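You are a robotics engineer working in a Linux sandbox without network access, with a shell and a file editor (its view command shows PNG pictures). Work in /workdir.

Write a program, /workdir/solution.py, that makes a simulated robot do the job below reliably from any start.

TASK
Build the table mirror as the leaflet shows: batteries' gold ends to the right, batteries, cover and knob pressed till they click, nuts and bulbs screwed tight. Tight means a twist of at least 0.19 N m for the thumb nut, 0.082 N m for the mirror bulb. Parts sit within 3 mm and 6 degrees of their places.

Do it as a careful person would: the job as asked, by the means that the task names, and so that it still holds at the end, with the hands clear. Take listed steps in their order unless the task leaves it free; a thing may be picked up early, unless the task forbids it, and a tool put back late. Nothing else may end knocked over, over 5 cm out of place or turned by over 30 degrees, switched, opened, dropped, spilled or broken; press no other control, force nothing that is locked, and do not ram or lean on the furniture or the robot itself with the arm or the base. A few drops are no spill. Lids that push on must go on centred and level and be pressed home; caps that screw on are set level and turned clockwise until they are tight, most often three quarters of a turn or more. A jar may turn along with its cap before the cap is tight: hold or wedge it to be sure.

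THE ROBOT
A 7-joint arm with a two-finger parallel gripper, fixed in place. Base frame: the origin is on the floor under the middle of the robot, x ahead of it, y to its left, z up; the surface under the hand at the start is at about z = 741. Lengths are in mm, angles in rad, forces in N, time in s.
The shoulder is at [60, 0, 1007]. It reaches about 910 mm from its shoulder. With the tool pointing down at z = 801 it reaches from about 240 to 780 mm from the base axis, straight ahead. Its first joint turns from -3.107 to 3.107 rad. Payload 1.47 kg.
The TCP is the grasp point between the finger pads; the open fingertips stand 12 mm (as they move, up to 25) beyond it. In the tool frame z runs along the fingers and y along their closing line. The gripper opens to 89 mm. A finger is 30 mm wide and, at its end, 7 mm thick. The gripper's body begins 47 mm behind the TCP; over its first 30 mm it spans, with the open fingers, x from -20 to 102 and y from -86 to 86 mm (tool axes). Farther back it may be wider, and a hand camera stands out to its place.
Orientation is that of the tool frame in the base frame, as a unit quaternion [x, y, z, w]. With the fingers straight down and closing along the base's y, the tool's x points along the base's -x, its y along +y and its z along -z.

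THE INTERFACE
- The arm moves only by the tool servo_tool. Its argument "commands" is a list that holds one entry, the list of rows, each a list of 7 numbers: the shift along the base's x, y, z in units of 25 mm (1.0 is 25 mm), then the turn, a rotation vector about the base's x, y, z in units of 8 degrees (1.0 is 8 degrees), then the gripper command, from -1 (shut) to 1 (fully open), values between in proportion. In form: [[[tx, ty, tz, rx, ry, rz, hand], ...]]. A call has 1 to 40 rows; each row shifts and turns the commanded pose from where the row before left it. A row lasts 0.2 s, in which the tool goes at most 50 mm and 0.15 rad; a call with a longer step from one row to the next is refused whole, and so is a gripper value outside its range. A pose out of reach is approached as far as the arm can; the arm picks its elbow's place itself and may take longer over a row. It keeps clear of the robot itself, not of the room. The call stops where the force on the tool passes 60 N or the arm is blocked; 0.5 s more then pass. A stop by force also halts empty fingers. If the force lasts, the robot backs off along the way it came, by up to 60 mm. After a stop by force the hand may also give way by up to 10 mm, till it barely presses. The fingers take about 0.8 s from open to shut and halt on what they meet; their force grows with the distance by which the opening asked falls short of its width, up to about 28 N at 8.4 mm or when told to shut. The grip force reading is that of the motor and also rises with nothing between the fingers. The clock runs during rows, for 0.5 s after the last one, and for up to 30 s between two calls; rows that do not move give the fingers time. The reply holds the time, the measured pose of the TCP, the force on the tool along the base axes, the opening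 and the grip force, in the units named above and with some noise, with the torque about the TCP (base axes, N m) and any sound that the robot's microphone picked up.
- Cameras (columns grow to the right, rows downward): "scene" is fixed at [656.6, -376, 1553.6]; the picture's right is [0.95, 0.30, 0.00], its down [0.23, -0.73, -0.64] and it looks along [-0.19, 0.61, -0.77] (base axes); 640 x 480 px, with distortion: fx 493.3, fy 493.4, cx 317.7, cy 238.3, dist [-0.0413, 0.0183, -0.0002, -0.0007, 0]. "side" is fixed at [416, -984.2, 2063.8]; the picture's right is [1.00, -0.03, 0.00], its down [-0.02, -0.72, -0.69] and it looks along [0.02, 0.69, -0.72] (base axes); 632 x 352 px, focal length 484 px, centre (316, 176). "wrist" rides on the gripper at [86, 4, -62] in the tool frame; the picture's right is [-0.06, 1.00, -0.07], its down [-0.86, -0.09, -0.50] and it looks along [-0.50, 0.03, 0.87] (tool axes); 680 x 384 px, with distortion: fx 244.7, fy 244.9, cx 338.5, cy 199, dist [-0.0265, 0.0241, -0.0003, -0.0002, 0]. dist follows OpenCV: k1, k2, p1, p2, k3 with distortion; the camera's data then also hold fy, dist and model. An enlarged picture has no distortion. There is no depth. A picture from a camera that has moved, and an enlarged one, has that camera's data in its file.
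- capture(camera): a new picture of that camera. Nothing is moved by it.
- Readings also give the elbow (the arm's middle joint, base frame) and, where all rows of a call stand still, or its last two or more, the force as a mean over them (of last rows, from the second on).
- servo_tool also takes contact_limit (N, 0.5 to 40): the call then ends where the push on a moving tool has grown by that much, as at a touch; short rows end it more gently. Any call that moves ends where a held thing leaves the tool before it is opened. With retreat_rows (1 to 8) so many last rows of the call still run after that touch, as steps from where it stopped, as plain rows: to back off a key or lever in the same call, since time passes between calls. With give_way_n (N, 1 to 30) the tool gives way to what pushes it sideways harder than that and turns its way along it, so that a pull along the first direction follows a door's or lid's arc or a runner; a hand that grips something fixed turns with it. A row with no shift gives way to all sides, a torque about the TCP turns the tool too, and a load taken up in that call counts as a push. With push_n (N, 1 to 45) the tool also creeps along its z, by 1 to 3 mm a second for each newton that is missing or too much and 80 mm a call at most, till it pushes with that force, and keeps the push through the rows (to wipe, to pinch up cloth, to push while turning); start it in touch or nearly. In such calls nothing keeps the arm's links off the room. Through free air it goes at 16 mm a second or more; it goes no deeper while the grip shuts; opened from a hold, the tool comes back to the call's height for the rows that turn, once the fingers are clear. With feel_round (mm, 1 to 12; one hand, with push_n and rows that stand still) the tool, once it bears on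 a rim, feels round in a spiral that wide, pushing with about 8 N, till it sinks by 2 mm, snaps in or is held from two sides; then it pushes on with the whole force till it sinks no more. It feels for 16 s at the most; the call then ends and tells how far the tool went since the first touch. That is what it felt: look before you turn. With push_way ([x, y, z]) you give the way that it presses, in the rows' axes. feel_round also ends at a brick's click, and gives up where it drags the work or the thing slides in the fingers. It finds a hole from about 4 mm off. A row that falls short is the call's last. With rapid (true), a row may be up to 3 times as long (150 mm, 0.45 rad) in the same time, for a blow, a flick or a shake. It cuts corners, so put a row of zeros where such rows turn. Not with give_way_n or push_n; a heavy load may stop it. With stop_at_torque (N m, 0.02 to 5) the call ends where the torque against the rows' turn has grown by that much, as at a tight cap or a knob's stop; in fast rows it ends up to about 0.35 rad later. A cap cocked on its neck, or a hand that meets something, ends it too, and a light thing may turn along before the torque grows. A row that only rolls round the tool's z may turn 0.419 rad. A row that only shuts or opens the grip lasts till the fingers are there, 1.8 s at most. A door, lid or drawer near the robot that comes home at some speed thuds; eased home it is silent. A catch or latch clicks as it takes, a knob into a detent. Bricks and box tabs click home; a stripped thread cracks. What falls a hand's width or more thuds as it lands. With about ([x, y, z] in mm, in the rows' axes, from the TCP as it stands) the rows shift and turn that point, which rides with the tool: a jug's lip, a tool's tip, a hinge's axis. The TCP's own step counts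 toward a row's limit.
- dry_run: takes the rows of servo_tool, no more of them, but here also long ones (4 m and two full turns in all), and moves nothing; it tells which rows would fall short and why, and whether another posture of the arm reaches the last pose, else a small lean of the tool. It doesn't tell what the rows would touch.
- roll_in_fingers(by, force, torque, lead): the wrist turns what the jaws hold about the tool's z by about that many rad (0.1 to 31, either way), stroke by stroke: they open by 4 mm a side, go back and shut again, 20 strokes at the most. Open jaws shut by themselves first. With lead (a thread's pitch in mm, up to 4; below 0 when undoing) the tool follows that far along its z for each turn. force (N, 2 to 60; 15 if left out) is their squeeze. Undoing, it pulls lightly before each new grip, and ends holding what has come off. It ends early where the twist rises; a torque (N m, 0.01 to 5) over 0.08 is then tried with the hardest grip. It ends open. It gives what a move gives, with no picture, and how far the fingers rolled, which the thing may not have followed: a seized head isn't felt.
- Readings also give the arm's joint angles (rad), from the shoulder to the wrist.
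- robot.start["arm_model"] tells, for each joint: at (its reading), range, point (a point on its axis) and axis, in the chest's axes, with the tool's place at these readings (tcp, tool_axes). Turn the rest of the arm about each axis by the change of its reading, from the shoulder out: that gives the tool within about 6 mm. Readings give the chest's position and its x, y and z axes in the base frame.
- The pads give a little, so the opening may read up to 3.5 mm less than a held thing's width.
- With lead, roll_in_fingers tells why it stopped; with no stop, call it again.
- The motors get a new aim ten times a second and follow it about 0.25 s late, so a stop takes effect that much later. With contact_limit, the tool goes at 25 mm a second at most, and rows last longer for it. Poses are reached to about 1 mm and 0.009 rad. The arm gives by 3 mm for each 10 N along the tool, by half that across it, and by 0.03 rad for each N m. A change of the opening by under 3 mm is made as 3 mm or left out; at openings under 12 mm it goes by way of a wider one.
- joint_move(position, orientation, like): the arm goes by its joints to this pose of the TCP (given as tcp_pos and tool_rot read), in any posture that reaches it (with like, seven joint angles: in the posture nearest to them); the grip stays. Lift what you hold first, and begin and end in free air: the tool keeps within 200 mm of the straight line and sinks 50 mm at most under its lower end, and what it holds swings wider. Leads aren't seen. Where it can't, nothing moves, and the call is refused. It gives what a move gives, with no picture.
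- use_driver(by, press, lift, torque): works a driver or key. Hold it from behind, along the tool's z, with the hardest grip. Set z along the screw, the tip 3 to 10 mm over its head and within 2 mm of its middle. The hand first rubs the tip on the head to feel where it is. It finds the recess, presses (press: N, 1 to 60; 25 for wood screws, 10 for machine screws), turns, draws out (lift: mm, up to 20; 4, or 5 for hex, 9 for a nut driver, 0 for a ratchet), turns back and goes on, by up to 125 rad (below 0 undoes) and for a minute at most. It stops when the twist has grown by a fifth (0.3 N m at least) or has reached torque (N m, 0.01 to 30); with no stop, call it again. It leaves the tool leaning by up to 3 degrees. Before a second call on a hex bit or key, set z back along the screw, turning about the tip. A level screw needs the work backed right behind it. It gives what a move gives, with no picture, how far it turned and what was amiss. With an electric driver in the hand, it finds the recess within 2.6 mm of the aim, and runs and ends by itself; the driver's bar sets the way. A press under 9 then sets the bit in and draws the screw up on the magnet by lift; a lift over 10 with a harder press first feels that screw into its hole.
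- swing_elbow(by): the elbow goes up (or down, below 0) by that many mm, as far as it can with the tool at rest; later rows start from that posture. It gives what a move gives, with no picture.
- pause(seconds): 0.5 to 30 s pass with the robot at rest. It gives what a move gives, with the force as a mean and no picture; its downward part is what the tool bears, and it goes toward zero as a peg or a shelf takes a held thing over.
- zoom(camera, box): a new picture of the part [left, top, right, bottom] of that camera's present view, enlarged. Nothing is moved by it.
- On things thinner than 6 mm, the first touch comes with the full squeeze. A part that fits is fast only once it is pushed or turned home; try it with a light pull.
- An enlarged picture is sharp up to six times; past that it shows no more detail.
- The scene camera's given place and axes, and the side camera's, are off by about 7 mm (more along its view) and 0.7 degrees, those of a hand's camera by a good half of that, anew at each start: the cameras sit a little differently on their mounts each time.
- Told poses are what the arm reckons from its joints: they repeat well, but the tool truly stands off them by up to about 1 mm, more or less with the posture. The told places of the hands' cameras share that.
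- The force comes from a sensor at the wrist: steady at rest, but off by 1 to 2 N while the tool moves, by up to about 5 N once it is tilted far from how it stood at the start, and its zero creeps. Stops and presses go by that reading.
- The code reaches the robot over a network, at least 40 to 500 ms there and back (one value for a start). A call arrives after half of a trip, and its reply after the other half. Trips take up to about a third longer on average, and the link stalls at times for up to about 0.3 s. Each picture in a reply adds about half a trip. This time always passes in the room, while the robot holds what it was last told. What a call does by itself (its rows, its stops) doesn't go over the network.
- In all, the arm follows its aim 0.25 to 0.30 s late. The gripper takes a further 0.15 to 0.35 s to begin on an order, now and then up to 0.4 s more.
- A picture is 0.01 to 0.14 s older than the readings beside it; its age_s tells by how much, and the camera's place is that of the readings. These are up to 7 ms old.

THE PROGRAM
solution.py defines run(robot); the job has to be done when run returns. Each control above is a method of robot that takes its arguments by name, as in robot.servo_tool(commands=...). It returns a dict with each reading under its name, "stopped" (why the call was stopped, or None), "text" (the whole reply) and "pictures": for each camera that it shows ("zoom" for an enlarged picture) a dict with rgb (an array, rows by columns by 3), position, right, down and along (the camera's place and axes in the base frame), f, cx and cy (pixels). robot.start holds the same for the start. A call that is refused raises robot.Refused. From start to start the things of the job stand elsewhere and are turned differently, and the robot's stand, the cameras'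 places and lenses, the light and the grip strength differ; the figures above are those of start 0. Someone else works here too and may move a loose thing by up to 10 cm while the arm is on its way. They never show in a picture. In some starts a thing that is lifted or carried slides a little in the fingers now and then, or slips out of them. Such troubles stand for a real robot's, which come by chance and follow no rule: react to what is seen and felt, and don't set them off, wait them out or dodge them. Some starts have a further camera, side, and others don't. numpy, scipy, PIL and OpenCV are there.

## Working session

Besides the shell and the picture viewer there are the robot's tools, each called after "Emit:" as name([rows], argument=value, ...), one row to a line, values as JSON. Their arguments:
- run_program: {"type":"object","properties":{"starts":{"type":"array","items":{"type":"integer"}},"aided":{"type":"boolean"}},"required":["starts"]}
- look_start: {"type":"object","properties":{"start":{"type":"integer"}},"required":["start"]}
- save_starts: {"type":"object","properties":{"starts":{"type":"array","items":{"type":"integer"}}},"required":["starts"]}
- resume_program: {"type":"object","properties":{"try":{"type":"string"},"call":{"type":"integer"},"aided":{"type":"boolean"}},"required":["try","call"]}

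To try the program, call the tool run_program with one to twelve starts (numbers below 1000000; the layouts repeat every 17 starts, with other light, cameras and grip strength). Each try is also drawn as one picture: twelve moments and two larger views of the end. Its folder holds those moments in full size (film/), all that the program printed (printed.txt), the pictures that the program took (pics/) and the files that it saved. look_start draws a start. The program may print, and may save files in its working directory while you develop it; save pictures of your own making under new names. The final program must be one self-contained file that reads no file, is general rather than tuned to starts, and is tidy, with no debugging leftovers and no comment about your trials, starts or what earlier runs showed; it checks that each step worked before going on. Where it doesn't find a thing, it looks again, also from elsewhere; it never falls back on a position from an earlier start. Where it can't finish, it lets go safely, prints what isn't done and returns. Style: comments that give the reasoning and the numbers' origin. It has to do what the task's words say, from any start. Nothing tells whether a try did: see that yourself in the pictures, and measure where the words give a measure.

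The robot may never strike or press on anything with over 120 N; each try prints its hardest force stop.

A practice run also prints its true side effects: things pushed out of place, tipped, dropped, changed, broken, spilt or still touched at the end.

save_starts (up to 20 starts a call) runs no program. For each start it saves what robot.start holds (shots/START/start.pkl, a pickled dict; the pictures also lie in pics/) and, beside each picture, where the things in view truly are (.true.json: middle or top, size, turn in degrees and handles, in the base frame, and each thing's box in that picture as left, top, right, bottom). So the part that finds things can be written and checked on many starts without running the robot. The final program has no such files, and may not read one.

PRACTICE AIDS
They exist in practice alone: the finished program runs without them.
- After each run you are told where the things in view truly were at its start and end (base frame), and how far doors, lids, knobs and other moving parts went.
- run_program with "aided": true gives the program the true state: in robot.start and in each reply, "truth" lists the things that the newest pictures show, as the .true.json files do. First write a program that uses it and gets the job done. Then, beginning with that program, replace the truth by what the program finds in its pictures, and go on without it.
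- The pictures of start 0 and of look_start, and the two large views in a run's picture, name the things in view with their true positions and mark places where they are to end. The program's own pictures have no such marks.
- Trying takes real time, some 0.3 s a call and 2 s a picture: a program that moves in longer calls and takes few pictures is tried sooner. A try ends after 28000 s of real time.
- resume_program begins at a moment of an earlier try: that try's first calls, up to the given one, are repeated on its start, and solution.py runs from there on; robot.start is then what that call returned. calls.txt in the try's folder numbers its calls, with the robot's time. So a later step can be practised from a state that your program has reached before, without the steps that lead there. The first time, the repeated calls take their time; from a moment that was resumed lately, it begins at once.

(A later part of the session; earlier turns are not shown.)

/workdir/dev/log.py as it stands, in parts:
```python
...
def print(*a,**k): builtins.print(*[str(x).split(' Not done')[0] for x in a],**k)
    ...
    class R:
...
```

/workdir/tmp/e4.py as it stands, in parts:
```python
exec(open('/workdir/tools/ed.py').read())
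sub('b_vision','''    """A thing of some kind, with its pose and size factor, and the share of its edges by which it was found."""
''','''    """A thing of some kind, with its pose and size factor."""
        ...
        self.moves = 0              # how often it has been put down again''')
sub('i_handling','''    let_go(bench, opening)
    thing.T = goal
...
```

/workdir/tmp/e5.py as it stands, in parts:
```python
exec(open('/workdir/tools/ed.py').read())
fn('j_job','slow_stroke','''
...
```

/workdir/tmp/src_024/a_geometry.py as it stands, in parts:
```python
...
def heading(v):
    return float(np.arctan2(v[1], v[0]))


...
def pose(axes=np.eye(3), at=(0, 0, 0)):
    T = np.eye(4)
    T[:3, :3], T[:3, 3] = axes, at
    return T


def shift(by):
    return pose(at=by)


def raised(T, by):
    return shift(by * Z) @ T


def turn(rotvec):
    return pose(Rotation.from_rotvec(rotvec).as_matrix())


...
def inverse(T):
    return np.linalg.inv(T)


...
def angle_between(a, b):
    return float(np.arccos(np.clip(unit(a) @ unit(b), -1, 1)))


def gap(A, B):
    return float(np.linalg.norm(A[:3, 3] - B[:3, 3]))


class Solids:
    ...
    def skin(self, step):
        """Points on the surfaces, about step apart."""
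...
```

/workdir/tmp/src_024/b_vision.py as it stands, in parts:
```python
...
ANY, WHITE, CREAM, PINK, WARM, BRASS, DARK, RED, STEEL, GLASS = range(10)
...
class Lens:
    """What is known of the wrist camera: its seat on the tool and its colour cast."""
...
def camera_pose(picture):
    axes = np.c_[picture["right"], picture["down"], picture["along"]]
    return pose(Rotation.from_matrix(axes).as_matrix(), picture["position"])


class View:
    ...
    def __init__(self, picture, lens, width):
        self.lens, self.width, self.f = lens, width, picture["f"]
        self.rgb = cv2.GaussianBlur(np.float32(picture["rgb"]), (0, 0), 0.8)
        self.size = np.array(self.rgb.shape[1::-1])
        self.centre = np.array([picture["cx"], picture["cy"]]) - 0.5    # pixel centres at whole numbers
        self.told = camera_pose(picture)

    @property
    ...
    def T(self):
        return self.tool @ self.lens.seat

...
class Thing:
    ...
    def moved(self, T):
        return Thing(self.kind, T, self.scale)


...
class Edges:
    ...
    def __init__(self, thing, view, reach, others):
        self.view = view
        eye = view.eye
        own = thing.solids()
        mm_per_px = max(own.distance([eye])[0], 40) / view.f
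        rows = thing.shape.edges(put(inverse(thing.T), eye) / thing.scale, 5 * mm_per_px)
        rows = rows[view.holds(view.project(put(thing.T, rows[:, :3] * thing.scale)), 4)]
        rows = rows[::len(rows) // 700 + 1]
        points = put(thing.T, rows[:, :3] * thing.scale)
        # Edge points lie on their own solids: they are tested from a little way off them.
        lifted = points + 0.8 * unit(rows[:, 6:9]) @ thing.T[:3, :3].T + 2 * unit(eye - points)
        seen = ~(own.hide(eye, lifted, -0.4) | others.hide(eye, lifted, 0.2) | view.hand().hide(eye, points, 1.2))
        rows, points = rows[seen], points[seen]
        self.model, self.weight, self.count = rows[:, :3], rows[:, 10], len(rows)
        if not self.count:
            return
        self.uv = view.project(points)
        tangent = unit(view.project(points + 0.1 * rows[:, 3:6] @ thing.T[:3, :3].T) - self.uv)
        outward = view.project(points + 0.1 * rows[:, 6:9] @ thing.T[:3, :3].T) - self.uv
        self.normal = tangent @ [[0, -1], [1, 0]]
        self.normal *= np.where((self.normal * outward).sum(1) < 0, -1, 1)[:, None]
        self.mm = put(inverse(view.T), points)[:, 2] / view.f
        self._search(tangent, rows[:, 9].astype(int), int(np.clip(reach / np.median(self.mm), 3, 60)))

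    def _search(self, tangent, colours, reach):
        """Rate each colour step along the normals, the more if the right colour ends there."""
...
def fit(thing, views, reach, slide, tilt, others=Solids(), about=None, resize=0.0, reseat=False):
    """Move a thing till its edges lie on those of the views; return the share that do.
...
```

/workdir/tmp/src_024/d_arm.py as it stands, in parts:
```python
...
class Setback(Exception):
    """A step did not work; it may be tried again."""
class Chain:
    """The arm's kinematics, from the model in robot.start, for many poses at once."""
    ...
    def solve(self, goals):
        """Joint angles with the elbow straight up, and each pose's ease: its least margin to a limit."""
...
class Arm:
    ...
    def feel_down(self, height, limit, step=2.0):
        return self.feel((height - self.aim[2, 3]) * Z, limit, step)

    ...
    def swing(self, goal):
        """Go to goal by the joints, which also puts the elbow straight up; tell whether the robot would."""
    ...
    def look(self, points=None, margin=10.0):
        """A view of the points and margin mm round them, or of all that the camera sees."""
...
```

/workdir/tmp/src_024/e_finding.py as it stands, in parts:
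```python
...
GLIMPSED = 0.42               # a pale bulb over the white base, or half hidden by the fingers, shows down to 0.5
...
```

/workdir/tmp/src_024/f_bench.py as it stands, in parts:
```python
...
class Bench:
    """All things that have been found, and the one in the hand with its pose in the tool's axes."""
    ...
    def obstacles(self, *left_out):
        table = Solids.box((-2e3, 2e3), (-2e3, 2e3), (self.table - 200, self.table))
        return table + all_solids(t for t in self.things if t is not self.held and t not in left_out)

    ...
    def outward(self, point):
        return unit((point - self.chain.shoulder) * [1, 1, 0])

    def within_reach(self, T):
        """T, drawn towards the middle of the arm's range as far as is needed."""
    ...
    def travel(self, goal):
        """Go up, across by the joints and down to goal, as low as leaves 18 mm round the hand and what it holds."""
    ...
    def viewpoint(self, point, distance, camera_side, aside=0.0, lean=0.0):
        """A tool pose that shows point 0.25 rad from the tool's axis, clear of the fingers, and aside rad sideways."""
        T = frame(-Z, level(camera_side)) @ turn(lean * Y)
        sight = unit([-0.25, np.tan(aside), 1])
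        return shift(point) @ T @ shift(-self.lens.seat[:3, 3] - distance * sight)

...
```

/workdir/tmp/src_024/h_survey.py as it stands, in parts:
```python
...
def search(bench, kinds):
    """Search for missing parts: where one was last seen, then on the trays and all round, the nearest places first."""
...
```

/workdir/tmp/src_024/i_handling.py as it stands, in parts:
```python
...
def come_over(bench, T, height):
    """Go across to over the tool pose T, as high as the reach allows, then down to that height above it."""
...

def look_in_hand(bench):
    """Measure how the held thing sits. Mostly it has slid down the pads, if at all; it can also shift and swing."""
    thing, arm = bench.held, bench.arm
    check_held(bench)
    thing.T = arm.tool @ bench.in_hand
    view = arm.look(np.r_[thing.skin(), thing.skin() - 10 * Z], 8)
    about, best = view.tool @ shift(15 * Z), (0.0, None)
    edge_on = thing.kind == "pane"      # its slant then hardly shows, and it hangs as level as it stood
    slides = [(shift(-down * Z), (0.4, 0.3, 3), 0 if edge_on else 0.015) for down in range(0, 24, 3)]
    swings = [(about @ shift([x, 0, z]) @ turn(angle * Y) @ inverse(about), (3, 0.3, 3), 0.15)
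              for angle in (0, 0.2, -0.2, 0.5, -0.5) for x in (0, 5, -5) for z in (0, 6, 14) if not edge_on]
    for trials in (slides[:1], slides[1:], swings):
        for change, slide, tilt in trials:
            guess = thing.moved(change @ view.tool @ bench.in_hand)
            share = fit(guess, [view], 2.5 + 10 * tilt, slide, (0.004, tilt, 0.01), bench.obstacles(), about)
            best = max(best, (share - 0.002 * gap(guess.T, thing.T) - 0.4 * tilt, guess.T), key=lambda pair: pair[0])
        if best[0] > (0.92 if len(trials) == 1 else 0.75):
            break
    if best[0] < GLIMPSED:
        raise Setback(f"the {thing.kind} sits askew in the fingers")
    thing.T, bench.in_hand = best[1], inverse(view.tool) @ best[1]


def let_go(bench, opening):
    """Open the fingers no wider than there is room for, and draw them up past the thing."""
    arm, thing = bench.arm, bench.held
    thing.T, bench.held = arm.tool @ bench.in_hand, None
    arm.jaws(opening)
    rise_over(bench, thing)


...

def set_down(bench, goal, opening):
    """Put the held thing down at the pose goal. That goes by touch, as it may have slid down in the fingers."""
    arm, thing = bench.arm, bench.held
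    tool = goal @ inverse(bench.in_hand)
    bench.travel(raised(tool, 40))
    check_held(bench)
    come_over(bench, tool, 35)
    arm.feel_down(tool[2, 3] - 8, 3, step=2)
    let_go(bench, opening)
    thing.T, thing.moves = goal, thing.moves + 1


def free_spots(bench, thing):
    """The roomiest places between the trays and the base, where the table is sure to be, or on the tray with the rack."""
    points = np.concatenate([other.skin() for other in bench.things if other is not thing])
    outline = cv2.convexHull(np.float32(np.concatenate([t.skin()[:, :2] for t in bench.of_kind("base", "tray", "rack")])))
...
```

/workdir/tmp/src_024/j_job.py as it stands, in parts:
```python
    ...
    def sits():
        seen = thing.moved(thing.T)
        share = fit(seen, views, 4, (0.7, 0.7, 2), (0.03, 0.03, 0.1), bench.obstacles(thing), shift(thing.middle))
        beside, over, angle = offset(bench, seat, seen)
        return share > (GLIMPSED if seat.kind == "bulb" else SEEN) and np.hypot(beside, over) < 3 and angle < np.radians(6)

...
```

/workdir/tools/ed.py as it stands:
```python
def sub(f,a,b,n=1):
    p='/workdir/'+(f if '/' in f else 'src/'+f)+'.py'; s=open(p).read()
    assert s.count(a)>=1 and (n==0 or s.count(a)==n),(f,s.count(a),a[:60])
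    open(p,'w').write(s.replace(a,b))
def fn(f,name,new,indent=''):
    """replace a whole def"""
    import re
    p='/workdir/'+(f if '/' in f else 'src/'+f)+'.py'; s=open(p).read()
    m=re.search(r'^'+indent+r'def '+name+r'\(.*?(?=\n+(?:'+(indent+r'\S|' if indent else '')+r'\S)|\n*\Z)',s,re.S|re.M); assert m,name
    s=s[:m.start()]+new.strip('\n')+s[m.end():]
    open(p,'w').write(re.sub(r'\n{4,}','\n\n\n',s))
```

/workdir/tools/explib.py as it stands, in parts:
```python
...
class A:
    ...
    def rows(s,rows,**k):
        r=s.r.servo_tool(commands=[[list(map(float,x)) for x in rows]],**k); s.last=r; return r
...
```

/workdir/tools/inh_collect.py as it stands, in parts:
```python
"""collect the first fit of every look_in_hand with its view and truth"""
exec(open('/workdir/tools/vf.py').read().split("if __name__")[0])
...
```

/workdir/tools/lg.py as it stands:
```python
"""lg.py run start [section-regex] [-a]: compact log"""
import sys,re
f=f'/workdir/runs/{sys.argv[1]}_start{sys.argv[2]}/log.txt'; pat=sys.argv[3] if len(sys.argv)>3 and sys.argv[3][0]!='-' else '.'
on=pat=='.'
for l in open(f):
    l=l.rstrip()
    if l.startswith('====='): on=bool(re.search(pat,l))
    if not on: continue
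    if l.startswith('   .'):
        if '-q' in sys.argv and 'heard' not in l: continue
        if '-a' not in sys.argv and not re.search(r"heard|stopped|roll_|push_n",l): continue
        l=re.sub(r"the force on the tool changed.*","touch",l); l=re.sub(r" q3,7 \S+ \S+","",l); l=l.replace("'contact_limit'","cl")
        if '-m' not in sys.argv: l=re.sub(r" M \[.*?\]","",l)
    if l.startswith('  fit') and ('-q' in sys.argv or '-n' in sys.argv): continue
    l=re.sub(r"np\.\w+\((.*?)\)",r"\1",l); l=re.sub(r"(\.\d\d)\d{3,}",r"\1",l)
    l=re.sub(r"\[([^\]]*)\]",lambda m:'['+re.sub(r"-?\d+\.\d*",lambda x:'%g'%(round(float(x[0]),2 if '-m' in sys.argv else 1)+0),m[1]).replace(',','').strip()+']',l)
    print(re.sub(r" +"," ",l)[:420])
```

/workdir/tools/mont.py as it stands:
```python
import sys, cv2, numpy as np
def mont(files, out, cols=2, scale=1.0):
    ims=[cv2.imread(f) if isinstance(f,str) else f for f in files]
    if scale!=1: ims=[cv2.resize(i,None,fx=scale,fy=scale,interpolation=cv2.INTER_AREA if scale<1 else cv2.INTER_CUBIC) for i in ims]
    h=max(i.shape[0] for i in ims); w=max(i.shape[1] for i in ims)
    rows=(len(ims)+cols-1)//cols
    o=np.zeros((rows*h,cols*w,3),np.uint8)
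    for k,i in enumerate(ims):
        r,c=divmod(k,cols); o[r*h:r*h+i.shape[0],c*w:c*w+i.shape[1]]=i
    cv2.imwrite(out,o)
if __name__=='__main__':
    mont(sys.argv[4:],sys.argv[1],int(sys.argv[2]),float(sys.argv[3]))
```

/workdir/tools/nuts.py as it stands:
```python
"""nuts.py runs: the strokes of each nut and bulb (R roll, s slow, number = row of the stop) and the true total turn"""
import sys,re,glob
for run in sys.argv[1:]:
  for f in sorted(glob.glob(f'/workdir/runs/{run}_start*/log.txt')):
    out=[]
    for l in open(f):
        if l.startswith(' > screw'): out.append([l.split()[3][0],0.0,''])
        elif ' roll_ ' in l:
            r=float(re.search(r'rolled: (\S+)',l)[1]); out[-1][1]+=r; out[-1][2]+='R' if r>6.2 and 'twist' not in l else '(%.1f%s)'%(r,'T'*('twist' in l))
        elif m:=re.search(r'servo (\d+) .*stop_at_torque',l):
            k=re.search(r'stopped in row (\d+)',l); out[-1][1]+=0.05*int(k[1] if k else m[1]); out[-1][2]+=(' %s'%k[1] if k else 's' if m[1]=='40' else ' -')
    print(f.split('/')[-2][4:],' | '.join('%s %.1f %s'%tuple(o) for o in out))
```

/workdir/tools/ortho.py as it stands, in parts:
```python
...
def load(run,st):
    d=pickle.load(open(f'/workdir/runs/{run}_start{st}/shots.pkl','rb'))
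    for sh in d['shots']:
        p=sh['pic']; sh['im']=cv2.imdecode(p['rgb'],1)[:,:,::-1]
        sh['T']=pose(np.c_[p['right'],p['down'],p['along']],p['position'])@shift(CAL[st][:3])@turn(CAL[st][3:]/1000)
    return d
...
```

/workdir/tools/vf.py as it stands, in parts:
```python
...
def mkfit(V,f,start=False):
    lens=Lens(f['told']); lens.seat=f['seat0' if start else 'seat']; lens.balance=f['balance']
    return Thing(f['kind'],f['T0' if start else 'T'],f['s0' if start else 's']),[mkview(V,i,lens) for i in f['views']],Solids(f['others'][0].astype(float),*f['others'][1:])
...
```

```bash
cd /workdir && cat > tmp/e1.py <<'E'
exec(open('/workdir/tools/ed.py').read())
sub('b_vision','''        self.told = camera_pose(picture)
''','''        self.told, self.true_colours = camera_pose(picture), True
''')
sub('b_vision','''        self._search(tangent, rows[:, 9].astype(int), int(np.clip(reach / np.median(self.mm), 3, 60)))
''','''        colours = np.where(view.true_colours, rows[:, 9], ANY).astype(int)
        self._search(tangent, colours, int(np.clip(reach / np.median(self.mm), 3, 60)))
''')
fn('i_handling','look_in_hand','''
def look_in_hand(bench):
    """Measure how the held thing sits. Mostly it has slid down the pads, if at all; it can also shift and swing."""
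    thing, arm = bench.held, bench.arm
    check_held(bench)
    thing.T = arm.tool @ bench.in_hand
    view = arm.look(np.r_[thing.skin(), thing.skin() - 10 * Z], 8)
    view.true_colours = thing.kind != "bulb"        # it mirrors the black fingers
    about, best = view.tool @ shift(15 * Z), (0.0, None)
    edge_on = thing.kind == "pane"      # its slant then hardly shows; the pads hold it flat, and as level as it stood
    slides = [(shift(-down * Z), (0.4, 0.3, 3), 0.015) for down in range(0, 24, 3)]
    swings = [(about @ shift([x, 0, z]) @ turn(angle * Y) @ inverse(about), (3, 0.3, 3), 0.15)
              for angle in (0, 0.2, -0.2, 0.5, -0.5) for x in (0, 5, -5) for z in (0, 6, 14) if not edge_on]
    for trials in (slides[:1], slides[1:], swings):
        for change, slide, tilt in trials:
            guess = thing.moved(change @ view.tool @ bench.in_hand)
            tilts = (0, 0, 0.01) if edge_on else (0.004, tilt, 0.01)
            share = fit(guess, [view], 2.5 + 10 * tilt, slide, tilts, bench.obstacles(), about)
            best = max(best, (share - 0.002 * gap(guess.T, thing.T) - 0.4 * tilt, guess.T), key=lambda pair: pair[0])
        if best[0] > (0.92 if len(trials) == 1 else 0.75):
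            break
    if best[0] < GLIMPSED:
        raise Setback(f"the {thing.kind} sits askew in the fingers")
    thing.T, bench.in_hand = best[1], inverse(view.tool) @ best[1]
''')
fn('i_handling','set_down','''
def set_down(bench, goal, opening):
    """Put the held thing down at the pose goal. That goes by touch, as it may have slid down in the fingers."""
    arm, thing = bench.arm, bench.held
    tool = goal @ inverse(bench.in_hand)
    bench.travel(raised(tool, 40))
    check_held(bench)
    for aside in (0, 1.5, -1.5, 3, -3, 0):      # a pane that stands on its holder, 20 mm high, has missed the slot
        come_over(bench, tool @ shift(aside * Y), 35)
        arm.feel_down(tool[2, 3] - 8, 3, step=2)
        if thing.kind != "pane" or arm.tool[2, 3] < tool[2, 3] + 14:
            break
    let_go(bench, opening)
    thing.T, thing.moves = goal, thing.moves + 1
''')
E
python3 tmp/e1.py && cat > tools/inh_replay.py <<'E'
"""run the source's own look_in_hand on the recorded views and compare with the truth"""
exec(open('/workdir/tools/vf.py').read().split("if __name__")[0])
import types
D=pickle.load(open('/workdir/tmp/inh.pkl','rb')); R={}
def check_held(b): pass
for run,st,k,f,V,tr in D:
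    if len(sys.argv)>1 and f['kind'] not in sys.argv[1]: continue
    thing,(view,),others=mkfit(V,f,True); T0=thing.T; m0=thing.middle
    if thing.kind=='pane' and abs((inverse(view.tool)@T0)[1,2])>0.002: continue   # began from an earlier slanted estimate
    B=types.SimpleNamespace(held=thing,in_hand=inverse(view.tool)@thing.T,obstacles=lambda:others,arm=types.SimpleNamespace(tool=view.tool,look=lambda *a:view))
    try: look_in_hand(B)
    except Setback as e: print(run,st,k,e,'true move',np.array(tr['centre'])-m0,tr['tilt']); continue
    e=thing.middle-tr['centre']; tl=np.degrees(angle_between(thing.T[:3,2],Z)); dt=tl-tr['tilt'] if thing.kind!='battery' else 0
    R.setdefault(thing.kind,[]).append((np.hypot(*e[:2]),abs(e[2]),abs(dt)))
    if thing.kind=='pane': print(run,st,k,'pane foot in tool',B.in_hand[:3,3],'err',e)
    elif np.hypot(*e[:2])>2.2 or abs(e[2])>3 or abs(dt)>4: print(run,st,k,thing.kind,'err',e,'tilt',round(tl),tr['tilt'],'true move',np.array(tr['centre'])-m0)
for k,v in R.items(): print(k,len(v),np.percentile(v,[50,95,100],axis=0).T.ravel())
E
OMP_NUM_THREADS=1 timeout 550 python3 tools/inh_replay.py
```

```text
019 118 246 pane foot in tool [ -0.83   0.04 118.96] err [-1.74 -0.17 -0.51]
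019 53 231 pane foot in tool [ -0.06   0.12 120.57] err [-0.71 -0.39 -1.11]
019 55 268 pane foot in tool [  0.2   -0.06 135.35] err [-0.08  0.76 -1.53]
019 55 372 pane foot in tool [ 22.5    0.41 130.05] err [-0.86  2.76 -0.79]
019 55 390 pane foot in tool [  0.64   0.07 129.83] err [ 0.23  0.09 -2.02]
019 57 228 pane foot in tool [ -0.44   0.06 131.15] err [-0.67 -0.06 -4.11]
019 58 269 pane foot in tool [  0.31  -0.25 123.76] err [-1.78 -0.45 -1.12]
019 59 245 pane foot in tool [ -0.49  -0.05 128.67] err [ -0.63  -0.02 -12.55]
019 60 268 pane foot in tool [  0.1    0.21 121.86] err [0.04 1.13 1.69]
019 62 219 pane foot in tool [  0.01   0.17 120.51] err [-0.49 -0.24  0.36]
019 63 277 pane foot in tool [ -0.58   0.55 125.86] err [-0.53 -0.69 14.43]
019 64 250 pane foot in tool [ -0.23   0.04 126.03] err [-0.05 -0.53 -0.59]
019 66 282 pane foot in tool [ -0.17  -0.09 112.93] err [-0.23 -0.05  0.78]
022 64 268 pane foot in tool [ -0.34   0.16 126.48] err [ 0.02 -1.02 -1.8 ]
022 64 1117 cup err [ 0.93 -2.11 -0.19] tilt 1 179 true move [-1.16  2.48 -0.09]
022 64 1119 cup err [ 0.76 -2.34 -0.18] tilt 0 180 true move [-0.59  2.44  0.24]
022 64 1121 cup err [ 1.01 -1.34 -0.54] tilt 1 179 true move [-1.11  1.95  0.4 ]
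022 68 238 pane foot in tool [ -0.68   0.51 117.2 ] err [-0.03  0.29 -3.8 ]
022 68 664 knob err [1.23 2.21 0.12] tilt 1 0 true move [-1.1  -1.78 -0.44]
022 69 290 pane foot in tool [  0.36   0.01 129.87] err [ 0.73 -1.13 -0.15]
022 70 257 pane foot in tool [ -0.54   0.25 116.8 ] err [-0.5  -0.14  2.2 ]
022 71 284 pane foot in tool [  1.35  -0.35 126.84] err [ 0.54 -0.63 -2.57]
022 72 264 pane foot in tool [  0.11  -0.25 127.74] err [-0.2   1.05 -0.51]
022 73 247 pane foot in tool [  0.34  -0.05 124.46] err [ 0.25 -0.84 -2.96]
022 75 301 pane foot in tool [  0.43   0.38 125.58] err [ 1.63 -0.92 -3.14]
022 75 444 bulb err [ 1.73 -2.57  0.11] tilt 0 2 true move [-1.71  2.67  0.01]
022 75 818 knob err [ 2.31 -0.67 -0.46] tilt 0 0 true move [-2.18  0.64  0.28]
022 78 240 pane foot in tool [ -0.1    0.09 117.97] err [-0.63 -0.36  0.61]
022 78 457 bulb err [1.27 0.81 3.21] tilt 1 1 true move [-1.65 -1.29 -0.73]
022 79 267 pane foot in tool [  0.2   -0.31 118.04] err [0.48 1.03 1.24]
022 79 280 pane foot in tool [ -0.14  -0.45 120.12] err [ 0.66 -1.16 -0.41]
022 82 249 pane foot in tool [ -0.17  -0.09 117.77] err [-1.07  0.37 -0.01]
024 135 260 pane foot in tool [ -0.16  -0.09 119.42] err [-0.02 -0.34  0.73]
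024 135 533 bulb err [-1.48  2.05 -5.9 ] tilt 6 27 true move [ 1.91 -4.    4.26]
024 74 260 pane foot in tool [ -0.11  -0.01 125.94] err [-0.23 -0.79  0.44]
024 76 266 pane foot in tool [ -0.47  -0.44 119.7 ] err [ 0.29  0.2  -2.82]
024 77 261 pane foot in tool [  0.03  -0.17 124.79] err [-0.48 -0.82 -0.06]
024 80 244 pane foot in tool [ -0.63   0.03 122.57] err [-0.14  1.32 -5.93]
024 81 305 pane foot in tool [  0.48   0.4  124.55] err [-0.59 -0.39  0.52]
024 83 249 pane foot in tool [  0.2   -0.06 114.22] err [ 0.62 -0.24 -0.76]
024 89 251 pane foot in tool [  0.37  -0.22 137.03] err [-0.53  0.91 -2.71]
024 90 239 pane foot in tool [ -0.14  -0.62 128.89] err [ 0.27  0.28 -6.57]
024 92 240 pane foot in tool [  1.16  -0.01 128.76] err [0.28 0.24 4.6 ]
024 99 267 pane foot in tool [ -0.75  -0.04 114.98] err [0.24 0.08 2.09]
battery 132 [0.79 1.84 2.12 0.51 1.37 1.63 0.   0.   0.  ]
cover 67 [0.63 1.43 1.75 0.45 0.99 1.16 0.28 0.68 0.88]
pillar 97 [0.64 1.57 1.71 0.48 1.25 1.97 0.23 0.46 0.67]
pane 36 [ 0.81  1.84  2.89  1.39  8.06 14.43  0.19  0.38  2.93]
bar 40 [0.67 1.41 1.58 0.76 1.76 1.93 0.22 0.52 0.74]
nut 66 [0.62 1.47 2.06 0.53 1.39 1.66 0.28 0.64 0.92]
bulb 191 [ 0.64  1.66  3.1   0.9   1.91  5.9   0.87  1.87 20.75]
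cup 64 [  0.67   1.57   2.46   0.82   1.9    2.18   0.19   0.69 179.63]
knob 73 [1.15 1.99 2.53 0.46 1.31 1.46 0.42 0.84 0.93]
```

```bash
cd /workdir && python3 tools/lg.py 024 81 'battery' -n | cut -c1-330 | sed -n '1,200p' | grep -n -B28 -A14 "blocked" | head -90; python3 tools/nuts.py 024 | cut -c1-260 | head -60
```

```text
28- < lower (True, array([-0.2 -12 28.9])) cpu 0.0
29- > press rear battery battery t 232.1
30- . 240.6 servo 24 {cl: 3} [436.7 -71.1 789.6] err [0 0 0] F [0.1 0.3 0.8] w 0.0 22.7 stopped in row 7: touch
31- . 246.2 servo 3 [437.9 -71 784] err [1.7 0.6 2.4] F [-0.5 1.8 6.3] w 0.0 22.7 heard: snap
32- > check_seat rear battery battery t 247.8
33- > track_base t 248.9
34- < track_base (True, array([449.1 -69.5 731.8]), -80.17) cpu 0.1
35- > offset rear battery battery t 248.9
36- < offset [0.9 1.2 1.6] cpu 0.0
37-===== mount front battery t 248.9
38- > inspect battery t 248.9
39- > offset front battery battery t 254.5
40- < offset [259.4 -5.7 177.1] cpu 0.0
41- > plan_move battery t 254.5
42- < plan_move None cpu 0.1
43- > lay_out battery t 254.5
44- > plan_move battery t 254.5
45- < plan_move ('cost 1.83 g1.30 w51 open 63 part 57 tilt 20 10', array([2 6 0])) cpu 3.2
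46- > take battery t 254.5
47- > set_down t 272.9
48- . 283.0 servo 22 {cl: 3} [325.2 -167.8 764.7] err [0 0 0] F [0.5 0.3 0.7] w 50.8 27.5 stopped in row 19: touch
49- > inspect battery t 285.8
50-SETBACK in inspect : the battery is no longer where it was
51- > recover t 290.7
52- > track_base t 295.0
53- < track_base (True, array([449.5 -67.4 731.8]), -80.15) cpu 0.1
54-===== mount front battery t 295.0
55- > scan t 295.0
56: . 317.5 joint [237.7 -153.4 977.6] err [0 0 0] F [0.6 -0.8 -0.4] w 56.8 0.1 stops so far: 1 | stopped: the arm was blocked (arm near the robot's body); the commanded pose is now the measured one
57:SETBACK in scan : the arm was blocked (arm near the robot's body); the commanded pose is now the measured one
58- > recover t 317.5
59- > track_base t 320.9
60- < track_base (True, array([449.5 -66 731.8]), -80.20) cpu 0.1
61-===== mount front battery t 320.9
62- > scan t 320.9
63- > find battery t 372.5
64- < find [array([ 326 -163 739])] cpu 2.1
65- > inspect battery t 372.5
66- > inspect battery t 379.8
67- > offset front battery battery t 384.1
68- < offset [122.2 -10.5 99.8] cpu 0.0
69- > plan_move battery t 384.1
70- < plan_move ('cost 0.91 g0.25 w15 open 27 part 19 tilt 0 0', array([4 0 0])) cpu 0.1
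71- > take battery t 384.1
start135 n 32.3 RRRRsss 23 | n 32.5 RRRRsss 27 | b 13.2 Rsss 18 | b 2.0 s | b 13.2 Rsss 19 | b 13.2 Rsss 19
start74 n 31.8 RRRRsss 14 | n 31.8 RRRRsss 13 | b 18.2 RRss 32 | b 18.2 RRss 33 | b 18.2 RRss 33
start76 
start77 n 33.3 RRRRssss 3 | n 32.9 RRRRsss 35 | b 13.6 Rsss 26 | b 13.6 Rsss 26 | b 13.6 Rsss 26
start80 n 35.0 RRRRssss 37 | n 35.0 RRRRssss 37 | b 18.3 RRss 34 | b 18.1 RRss 31 | b 18.1 RRss 31
start81 n 32.7 RRRRsss 31 | n 32.7 RRRRsss 32 | b 14.5 RR 39 | b 14.5 RR 39 | b 14.4 RR 37
start83 n 33.9 RRRRssss 15 | n 34.0 RRRRssss 17 | b 17.9 RRss 27 | b 17.9 RRss 27 | b 18.0 RRss 29
start89 n 40.3 RRRRRssss 17 | n 40.3 RRRRRssss 17 | b 13.9 Rsss 33 | b 13.9 Rsss 33 | b 14.1 Rsss 37
start90 n 33.4 RRRRssss 6 | n 34.9 RRRRssss 36 | b 18.3 RRss 35 | b 18.4 RRss 36 | b 18.3 RRss 34
start92 n 45.3 RRRRRRsss 33 | n 45.3 RRRRRRsss 33 | b 13.3 sRss 21 | b 13.4 Rsss 22 | b 13.3 Rsss 21
start99 n 40.9 RRRRRssss 30 | n 40.9 RRRRRssss 29 | b 18.7 RRsss 3 | b 18.7 RRsss 3 | b 18.7 RRsss 3
```

```bash
cd /workdir && grep -l "near the robot" runs/0*/log.txt; grep -B8 "near the robot's body" runs/024_start81/log.txt | head -10 | cut -c1-170; grep -n "317\.\|314\.\|315\." runs/024_start81/calls.txt | cut -c1-400 | head; cat > tools/tw.py <<'E'
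"""the standing twist in each final tightening"""
import re,sys,glob
for run in sys.argv[1:]:
  for f in sorted(glob.glob(f'/workdir/runs/{run}_start*/log.txt')):
    out=[]
    for sec in open(f).read().split(' > screw ')[1:]:
        name=sec.split(' t ')[0].split()[1][0]; sec=re.split(r' > check_seat|SETBACK',sec)[0]
        L=[l for l in sec.split(' < offset')[-1].split('\n') if l.startswith('   .')]
        M=[float(re.search(r'M \[.*?, .*?, (.*?)\]',l)[1]) for l in L]; g=[float(re.search(r' w \S+ (\S+)',l)[1]) for l in L]
        held=[m for m,x in zip(M,g) if x>10]
        out.append('%s %.2f/%d%s'%(name,max(held)-M[-1],len(held)-2,'' if len(held)<24 else '!') if held else name+' -')
    print(f.split('/')[-2],' | '.join(out))
E
python3 tools/tw.py 024
```

```text
runs/024_start81/log.txt
  fit 215 base v86+2 r 6 share 0.79 at [449.52 -67.37 833.18] moved [ 0.37  2.09 -0.  ] turn [0.   0.   0.02] 
 < track_base (True, array([449.52, -67.37, 731.76]), np.float64(-80.15568482347219)) cpu 0.1
===== mount front battery t 295.0
 > scan  t 295.0
   . 302.6 servo 40  [213.3, -223.8, 993.5] err [ 24.64  14.76 -57.93] F [0.9 0.3 0.5] M [-0.05, 0.13, 0.0] w 56.8 0.1 q3,7 0.0 -0.241 out of reach, approached as far as 
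   . 303.8 servo 2  [212.2, -224.2, 996.6] err [ 27.61  15.51 -63.28] F [0.5 0.2 0.2] M [-0.03, 0.07, 0.0] w 56.8 0.0 q3,7 -0.005 -0.251 out of reach, approached as far a
   . 313.4 servo 40  [334.0, -84.5, 996.0] err [ 24.9    6.38 -63.83] F [ 0.4  0.1 -0.1] M [-0.02, 0.06, 0.01] w 56.8 0.1 q3,7 0.424 0.134 out of reach, approached as far
   . 314.8 servo 15  [336.5, -74.6, 995.8] err [ 13.8  -55.61 -64.08] F [0.4 0.2 0.4] M [-0.03, 0.06, 0.01] w 56.8 0.1 q3,7 0.49 0.115 out of reach, approached as far as 
   . 317.5 joint   [237.7, -153.4, 977.6] err [0. 0. 0.] F [ 0.6 -0.8 -0.4] M [0.1, 0.09, 0.0] w 56.8 0.1 q3,7 0.37 0.543 stops so far: 1 | stopped: the arm was blocked (
SETBACK in scan : the arm was blocked (arm near the robot's body); the commanded pose is now the measured one
191:191 314.8 s servo_tool
192:192 315.1 s zoom
193:193 315.5 s zoom
194:194 317.5 s joint_move
024_start135 n 0.29/4 | n 0.28/10 | b 0.29/1 | b 0.02/2 | b 0.23/2 | b 0.25/1
024_start74 n 0.30/2 | n 0.27/4 | b 0.43/1 | b 0.51/1 | b 0.44/2
024_start76 
024_start77 n 0.28/3 | n 0.26/2 | b 0.43/6 | b 0.34/6 | b 0.43/5
024_start80 n 0.26/3 | n 0.27/1 | b 0.54/1 | b 0.64/4 | b 0.46/4
024_start81 n 0.27/1 | n 0.26/15 | b 0.33/2 | b 0.52/2 | b 0.36/1
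024_start83 n 0.31/12 | n 0.28/7 | b 0.29/5 | b 0.49/5 | b 0.51/4
024_start89 n 0.29/9 | n 0.31/7 | b 0.16/5 | b 0.56/2 | b 0.56/2
024_start90 n 0.31/15 | n 0.27/12 | b 0.35/2 | b 0.31/2 | b 0.34/1
024_start92 n 0.32/2 | n 0.31/3 | b 0.69/1 | b 0.64/2 | b 0.35/1
024_start99 n 0.28/9 | n 0.30/15 | b 0.56/1 | b 0.43/1 | b 0.32/1
```

```bash
cd /workdir && grep -l "crack" runs/0*/log.txt | wc -l; grep -c "out of reach" runs/02[24]*/log.txt | grep -v ":0"; grep "out of reach" runs/024_start81/log.txt | cut -c1-520; grep -h "out of reach" runs/019*/log.txt runs/022*/log.txt | cut -c1-420 | head; cat > tmp/ik.py <<'E'
exec(open('/workdir/tools/dev.py').read())
s=pickle.load(open('/workdir/shots/13/start.pkl','rb')); print(s['arm_model']['range']); C=Chain(s); print(C.shoulder)
import types
B=Bench.__new__(Bench); B.chain=C; B.lens=Lens(inverse(pose(Rotation.from_quat(s['tool_rot']).as_matrix(),s['tcp_pos']))@camera_pose(s['pictures']['wrist']))
for centre in (np.array([325,-167,762.]),np.array([460,0,762.]),np.array([560,0,762.])):
  out=B.outward(centre)
  for aside, far in ((-1, -1), (1, -1), (1, 0), (1, 1), (-1, 1), (-1, 0)):
    p=centre+70*far*out; T=B.within_reach(B.viewpoint(p,390,heading(B.outward(p)),0.35*aside,0.3+0.25*far)); q,e=C.solve(T)
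    w=T[:3,3]-247*T[:3,2]
    print(T[:3,3],q[0],e,'wrist r',np.hypot(*(w-C.shoulder)[:2]).round(),'z',w[2].round(),'tcp r',np.hypot(*(T[:3,3]-C.shoulder)[:2]).round())
E
python3 tmp/ik.py
```

```text
0
runs/024_start76/log.txt:6
runs/024_start81/log.txt:4
   . 302.6 servo 40  [213.3, -223.8, 993.5] err [ 24.64  14.76 -57.93] F [0.9 0.3 0.5] M [-0.05, 0.13, 0.0] w 56.8 0.1 q3,7 0.0 -0.241 out of reach, approached as far as the arm can: row 28 (row 28: the arm would meet the robot's body; short by 5.0 mm and 0.017 rad)
   . 303.8 servo 2  [212.2, -224.2, 996.6] err [ 27.61  15.51 -63.28] F [0.5 0.2 0.2] M [-0.03, 0.07, 0.0] w 56.8 0.0 q3,7 -0.005 -0.251 out of reach, approached as far as the arm can: row 2 (row 2: the arm would meet the robot's body; short by 5.0 mm and 0.017 rad)
   . 313.4 servo 40  [334.0, -84.5, 996.0] err [ 24.9    6.38 -63.83] F [ 0.4  0.1 -0.1] M [-0.02, 0.06, 0.01] w 56.8 0.1 q3,7 0.424 0.134 out of reach, approached as far as the arm can: row 39 (row 39: the arm would meet the robot's body; short by 4.0 mm and 0.0 rad)
   . 314.8 servo 15  [336.5, -74.6, 995.8] err [ 13.8  -55.61 -64.08] F [0.4 0.2 0.4] M [-0.03, 0.06, 0.01] w 56.8 0.1 q3,7 0.49 0.115 out of reach, approached as far as the arm can: row 3 (row 3: the arm would meet the robot's body; short by 5.0 mm and 0.0 rad)
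   . 2074.6 servo 40  [-117.6, 294.7, 1056.5] err [16.38 10.62 -0.54] F [0.  0.  0.4] M [0.01, 0.0, 0.03] w 43.2 0.1 q3,7 -0.675 0.723 out of reach, approached as far as the arm can: row 38 (row 38: the arm would meet the robot's body; short by 6.0 mm and 0.0 rad)
   . 2075.4 servo 1  [-117.4, 294.7, 1056.6] err [21.8  14.42 -0.44] F [0.2 0.1 0.3] M [-0.01, 0.03, 0.03] w 43.2 0.1 q3,7 -0.675 0.723 out of reach, approached as far as the arm can: row 1 (row 1: the arm would meet the robot's body; short by 6.0 mm and 0.0 rad)
   . 561.8 servo 40  [-119.7, 294.4, 1069.2] err [81.54 71.01 -0.12] F [0.5 0.4 0.4] M [-0.05, 0.07, 0.02] w 37.2 0.2 q3,7 -0.654 0.452 out of reach, approached as far as the arm can: row 24 (row 24: the arm would meet the robot's body; short by 5.0 mm and 0.0 rad)
   . 562.5 servo 1  [-119.6, 294.6, 1069.4] err [85.75 76.23  0.08] F [0.5 0.6 0.1] M [-0.08, 0.08, 0.02] w 37.2 0.1 q3,7 -0.654 0.452 out of reach, approached as far as the arm can: row 1 (row 1: the arm would meet the robot's body; short by 6.0 mm and 0.0 rad)
[[-3.05433, 3.05433], [-2.02458, 2.05949], [-3.05433, 3.05433], [-0.05236, 3.15905], [-3.05433, 3.05433], [-1.65806, 3.10669], [-3.05433, 3.05433]]
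[  60.      0.09 1007.  ]
[ 184.94 -239.57 1056.43] [-1.11 -0.76  0.    2.43  0.03  1.43 -0.55] [0.35] wrist r 260.0 z 1303.0 tcp r 270.0
[ 323.82  -19.32 1056.43] [-0.05 -0.79  0.    2.44 -0.02  1.44  0.51] [0.32] wrist r 254.0 z 1303.0 tcp r 265.0
[ 321.67  -17.97 1044.86] [ 0.08 -1.01  0.    2.64 -0.19  1.27  0.68] [0.06] wrist r 201.0 z 1281.0 tcp r 262.0
[ 353.77  -21.55 1015.71] [ 0.16 -1.07  0.    2.84 -0.43  0.98  0.89] [0.] wrist r 191.0 z 1226.0 tcp r 295.0
[ 196.07 -260.87 1015.71] [-1.34 -1.05  0.    2.83  0.45  1.   -0.95] [0.02] wrist r 194.0 z 1226.0 tcp r 294.0
[ 182.79 -238.22 1044.86] [-1.25 -0.98  0.    2.63  0.2   1.26 -0.73] [0.09] wrist r 209.0 z 1281.0 tcp r 268.0
[ 380.2  -136.07 1056.43] [-0.41 -0.49  0.    2.25  0.02  1.33 -0.42] [0.73] wrist r 337.0 z 1303.0 tcp r 348.0
[ 380.26  124.31 1056.43] [ 0.38 -0.5   0.    2.27 -0.02  1.33  0.39] [0.71] wrist r 332.0 z 1303.0 tcp r 344.0
[ 377.72  124.31 1044.86] [ 0.45 -0.7   0.    2.51 -0.15  1.07  0.5 ] [0.42] wrist r 274.0 z 1281.0 tcp r 341.0
[ 380.3   124.31 1015.71] [ 0.49 -0.86  0.    2.78 -0.36  0.77  0.7 ] [0.19] wrist r 228.0 z 1226.0 tcp r 344.0
[ 380.24 -136.07 1015.71] [-0.53 -0.83  0.    2.76  0.39  0.77 -0.75] [0.22] wrist r 235.0 z 1226.0 tcp r 348.0
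[ 377.66 -136.07 1044.86] [-0.49 -0.68  0.    2.49  0.16  1.07 -0.54] [0.45] wrist r 280.0 z 1281.0 tcp r 346.0
[ 480.21 -136.07 1056.43] [-0.32 -0.17  0.    1.98  0.02  1.29 -0.33] [1.07] wrist r 430.0 z 1303.0 tcp r 442.0
[ 480.26  124.3  1056.43] [ 0.3  -0.18  0.    1.99 -0.02  1.29  0.3 ] [1.06] wrist r 426.0 z 1303.0 tcp r 438.0
[ 477.72  124.3  1044.86] [ 0.33 -0.36  0.    2.27 -0.12  0.95  0.39] [0.73] wrist r 366.0 z 1281.0 tcp r 436.0
[ 480.3   124.3  1015.71] [ 0.34 -0.47  0.    2.55 -0.33  0.56  0.57] [0.34] wrist r 317.0 z 1226.0 tcp r 438.0
[ 480.25 -136.07 1015.71] [-0.37 -0.45  0.    2.53  0.36  0.57 -0.62] [0.35] wrist r 321.0 z 1226.0 tcp r 442.0
[ 477.67 -136.07 1044.86] [-0.36 -0.35  0.    2.26  0.13  0.96 -0.42] [0.74] wrist r 371.0 z 1281.0 tcp r 439.0
```

```bash
cd /workdir && grep "out of reach" runs/024_start76/log.txt | cut -c1-300; python3 - <<'E'
import re,glob,numpy as np
P=[]
for f in glob.glob('/workdir/runs/02[24]_start*/log.txt')+glob.glob('/workdir/runs/019_start*/log.txt'):
    for l in open(f):
        m=re.match(r'   \. (\S+) (joint|servo).*?\[(.*?)\] err',l)
        if m and 'out of reach' not in l and 'blocked' not in l:
            x,y,z=map(float,m[3].split(',')); P.append((np.hypot(x-60,y),np.arctan2(y,x-60),z))
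P=np.array(P)
print('least radius reached without complaint, by height (rows) and azimuth (columns)')
A=np.arange(-1.5,2.6,0.5); print('    ',A)
for z in range(750,1250,50): print(z,[int(P[k,0].min()) if (k:=(P[:,2]>=z)&(P[:,2]<z+50)&(P[:,1]>=a)&(P[:,1]<a+0.5)).any() else 0 for a in A])
E
```

```text
   . 616.9 servo 40  [-117.6, 295.1, 1062.0] err [89.21 75.07 -0.15] F [ 0.  -0.3  0.1] M [0.05, 0.01, 0.0] w 10.8 0.2 q3,7 -0.654 0.44 out of reach, approached as far as the arm can: row 23 (row 23: the arm would meet the robot's body; short by 6.0 mm and 0.0 rad)
   . 617.7 servo 1  [-117.5, 295.2, 1062.0] err [93.47 80.21 -0.16] F [ 0.2 -0.3  0.5] M [0.05, 0.03, 0.0] w 10.8 0.1 q3,7 -0.654 0.44 out of reach, approached as far as the arm can: row 1 (row 1: the arm would meet the robot's body; short by 7.0 mm and 0.0 rad)
   . 909.2 servo 40  [-118.6, 294.8, 1062.3] err [88.79 75.47  0.15] F [-0.5 -0.5  0.5] M [0.08, -0.06, -0.01] w 10.8 0.1 q3,7 -0.654 0.442 out of reach, approached as far as the arm can: row 23 (row 23: the arm would meet the robot's body; short by 7.0 mm and 0.0 rad)
   . 910.0 servo 1  [-118.5, 294.9, 1062.3] err [93.04 80.62  0.14] F [-0.4 -0.3  0.6] M [0.05, -0.06, 0.0] w 10.8 0.0 q3,7 -0.654 0.44 out of reach, approached as far as the arm can: row 1 (row 1: the arm would meet the robot's body; short by 7.0 mm and 0.0 rad)
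   . 1202.7 servo 40  [-118.1, 295.3, 1062.1] err [89.3  75.98 -0.05] F [-0.1 -0.4  0.9] M [0.05, -0.01, 0.0] w 10.8 0.0 q3,7 -0.653 0.442 out of reach, approached as far as the arm can: row 23 (row 23: the arm would meet the robot's body; short by 7.0 mm and 0.0 rad)
   . 1203.5 servo 1  [-118.0, 295.3, 1062.1] err [93.55 81.03 -0.06] F [ 0.1 -0.4  0.6] M [0.05, 0.02, 0.0] w 10.8 0.0 q3,7 -0.653 0.442 out of reach, approached as far as the arm can: row 1 (row 1: the arm would meet the robot's body; short by 7.0 mm and 0.0 rad)Traceback (most recent call last):
  File "<stdin>", line 7, in <module>
ValueError: could not convert string to float: ' -1]'
```

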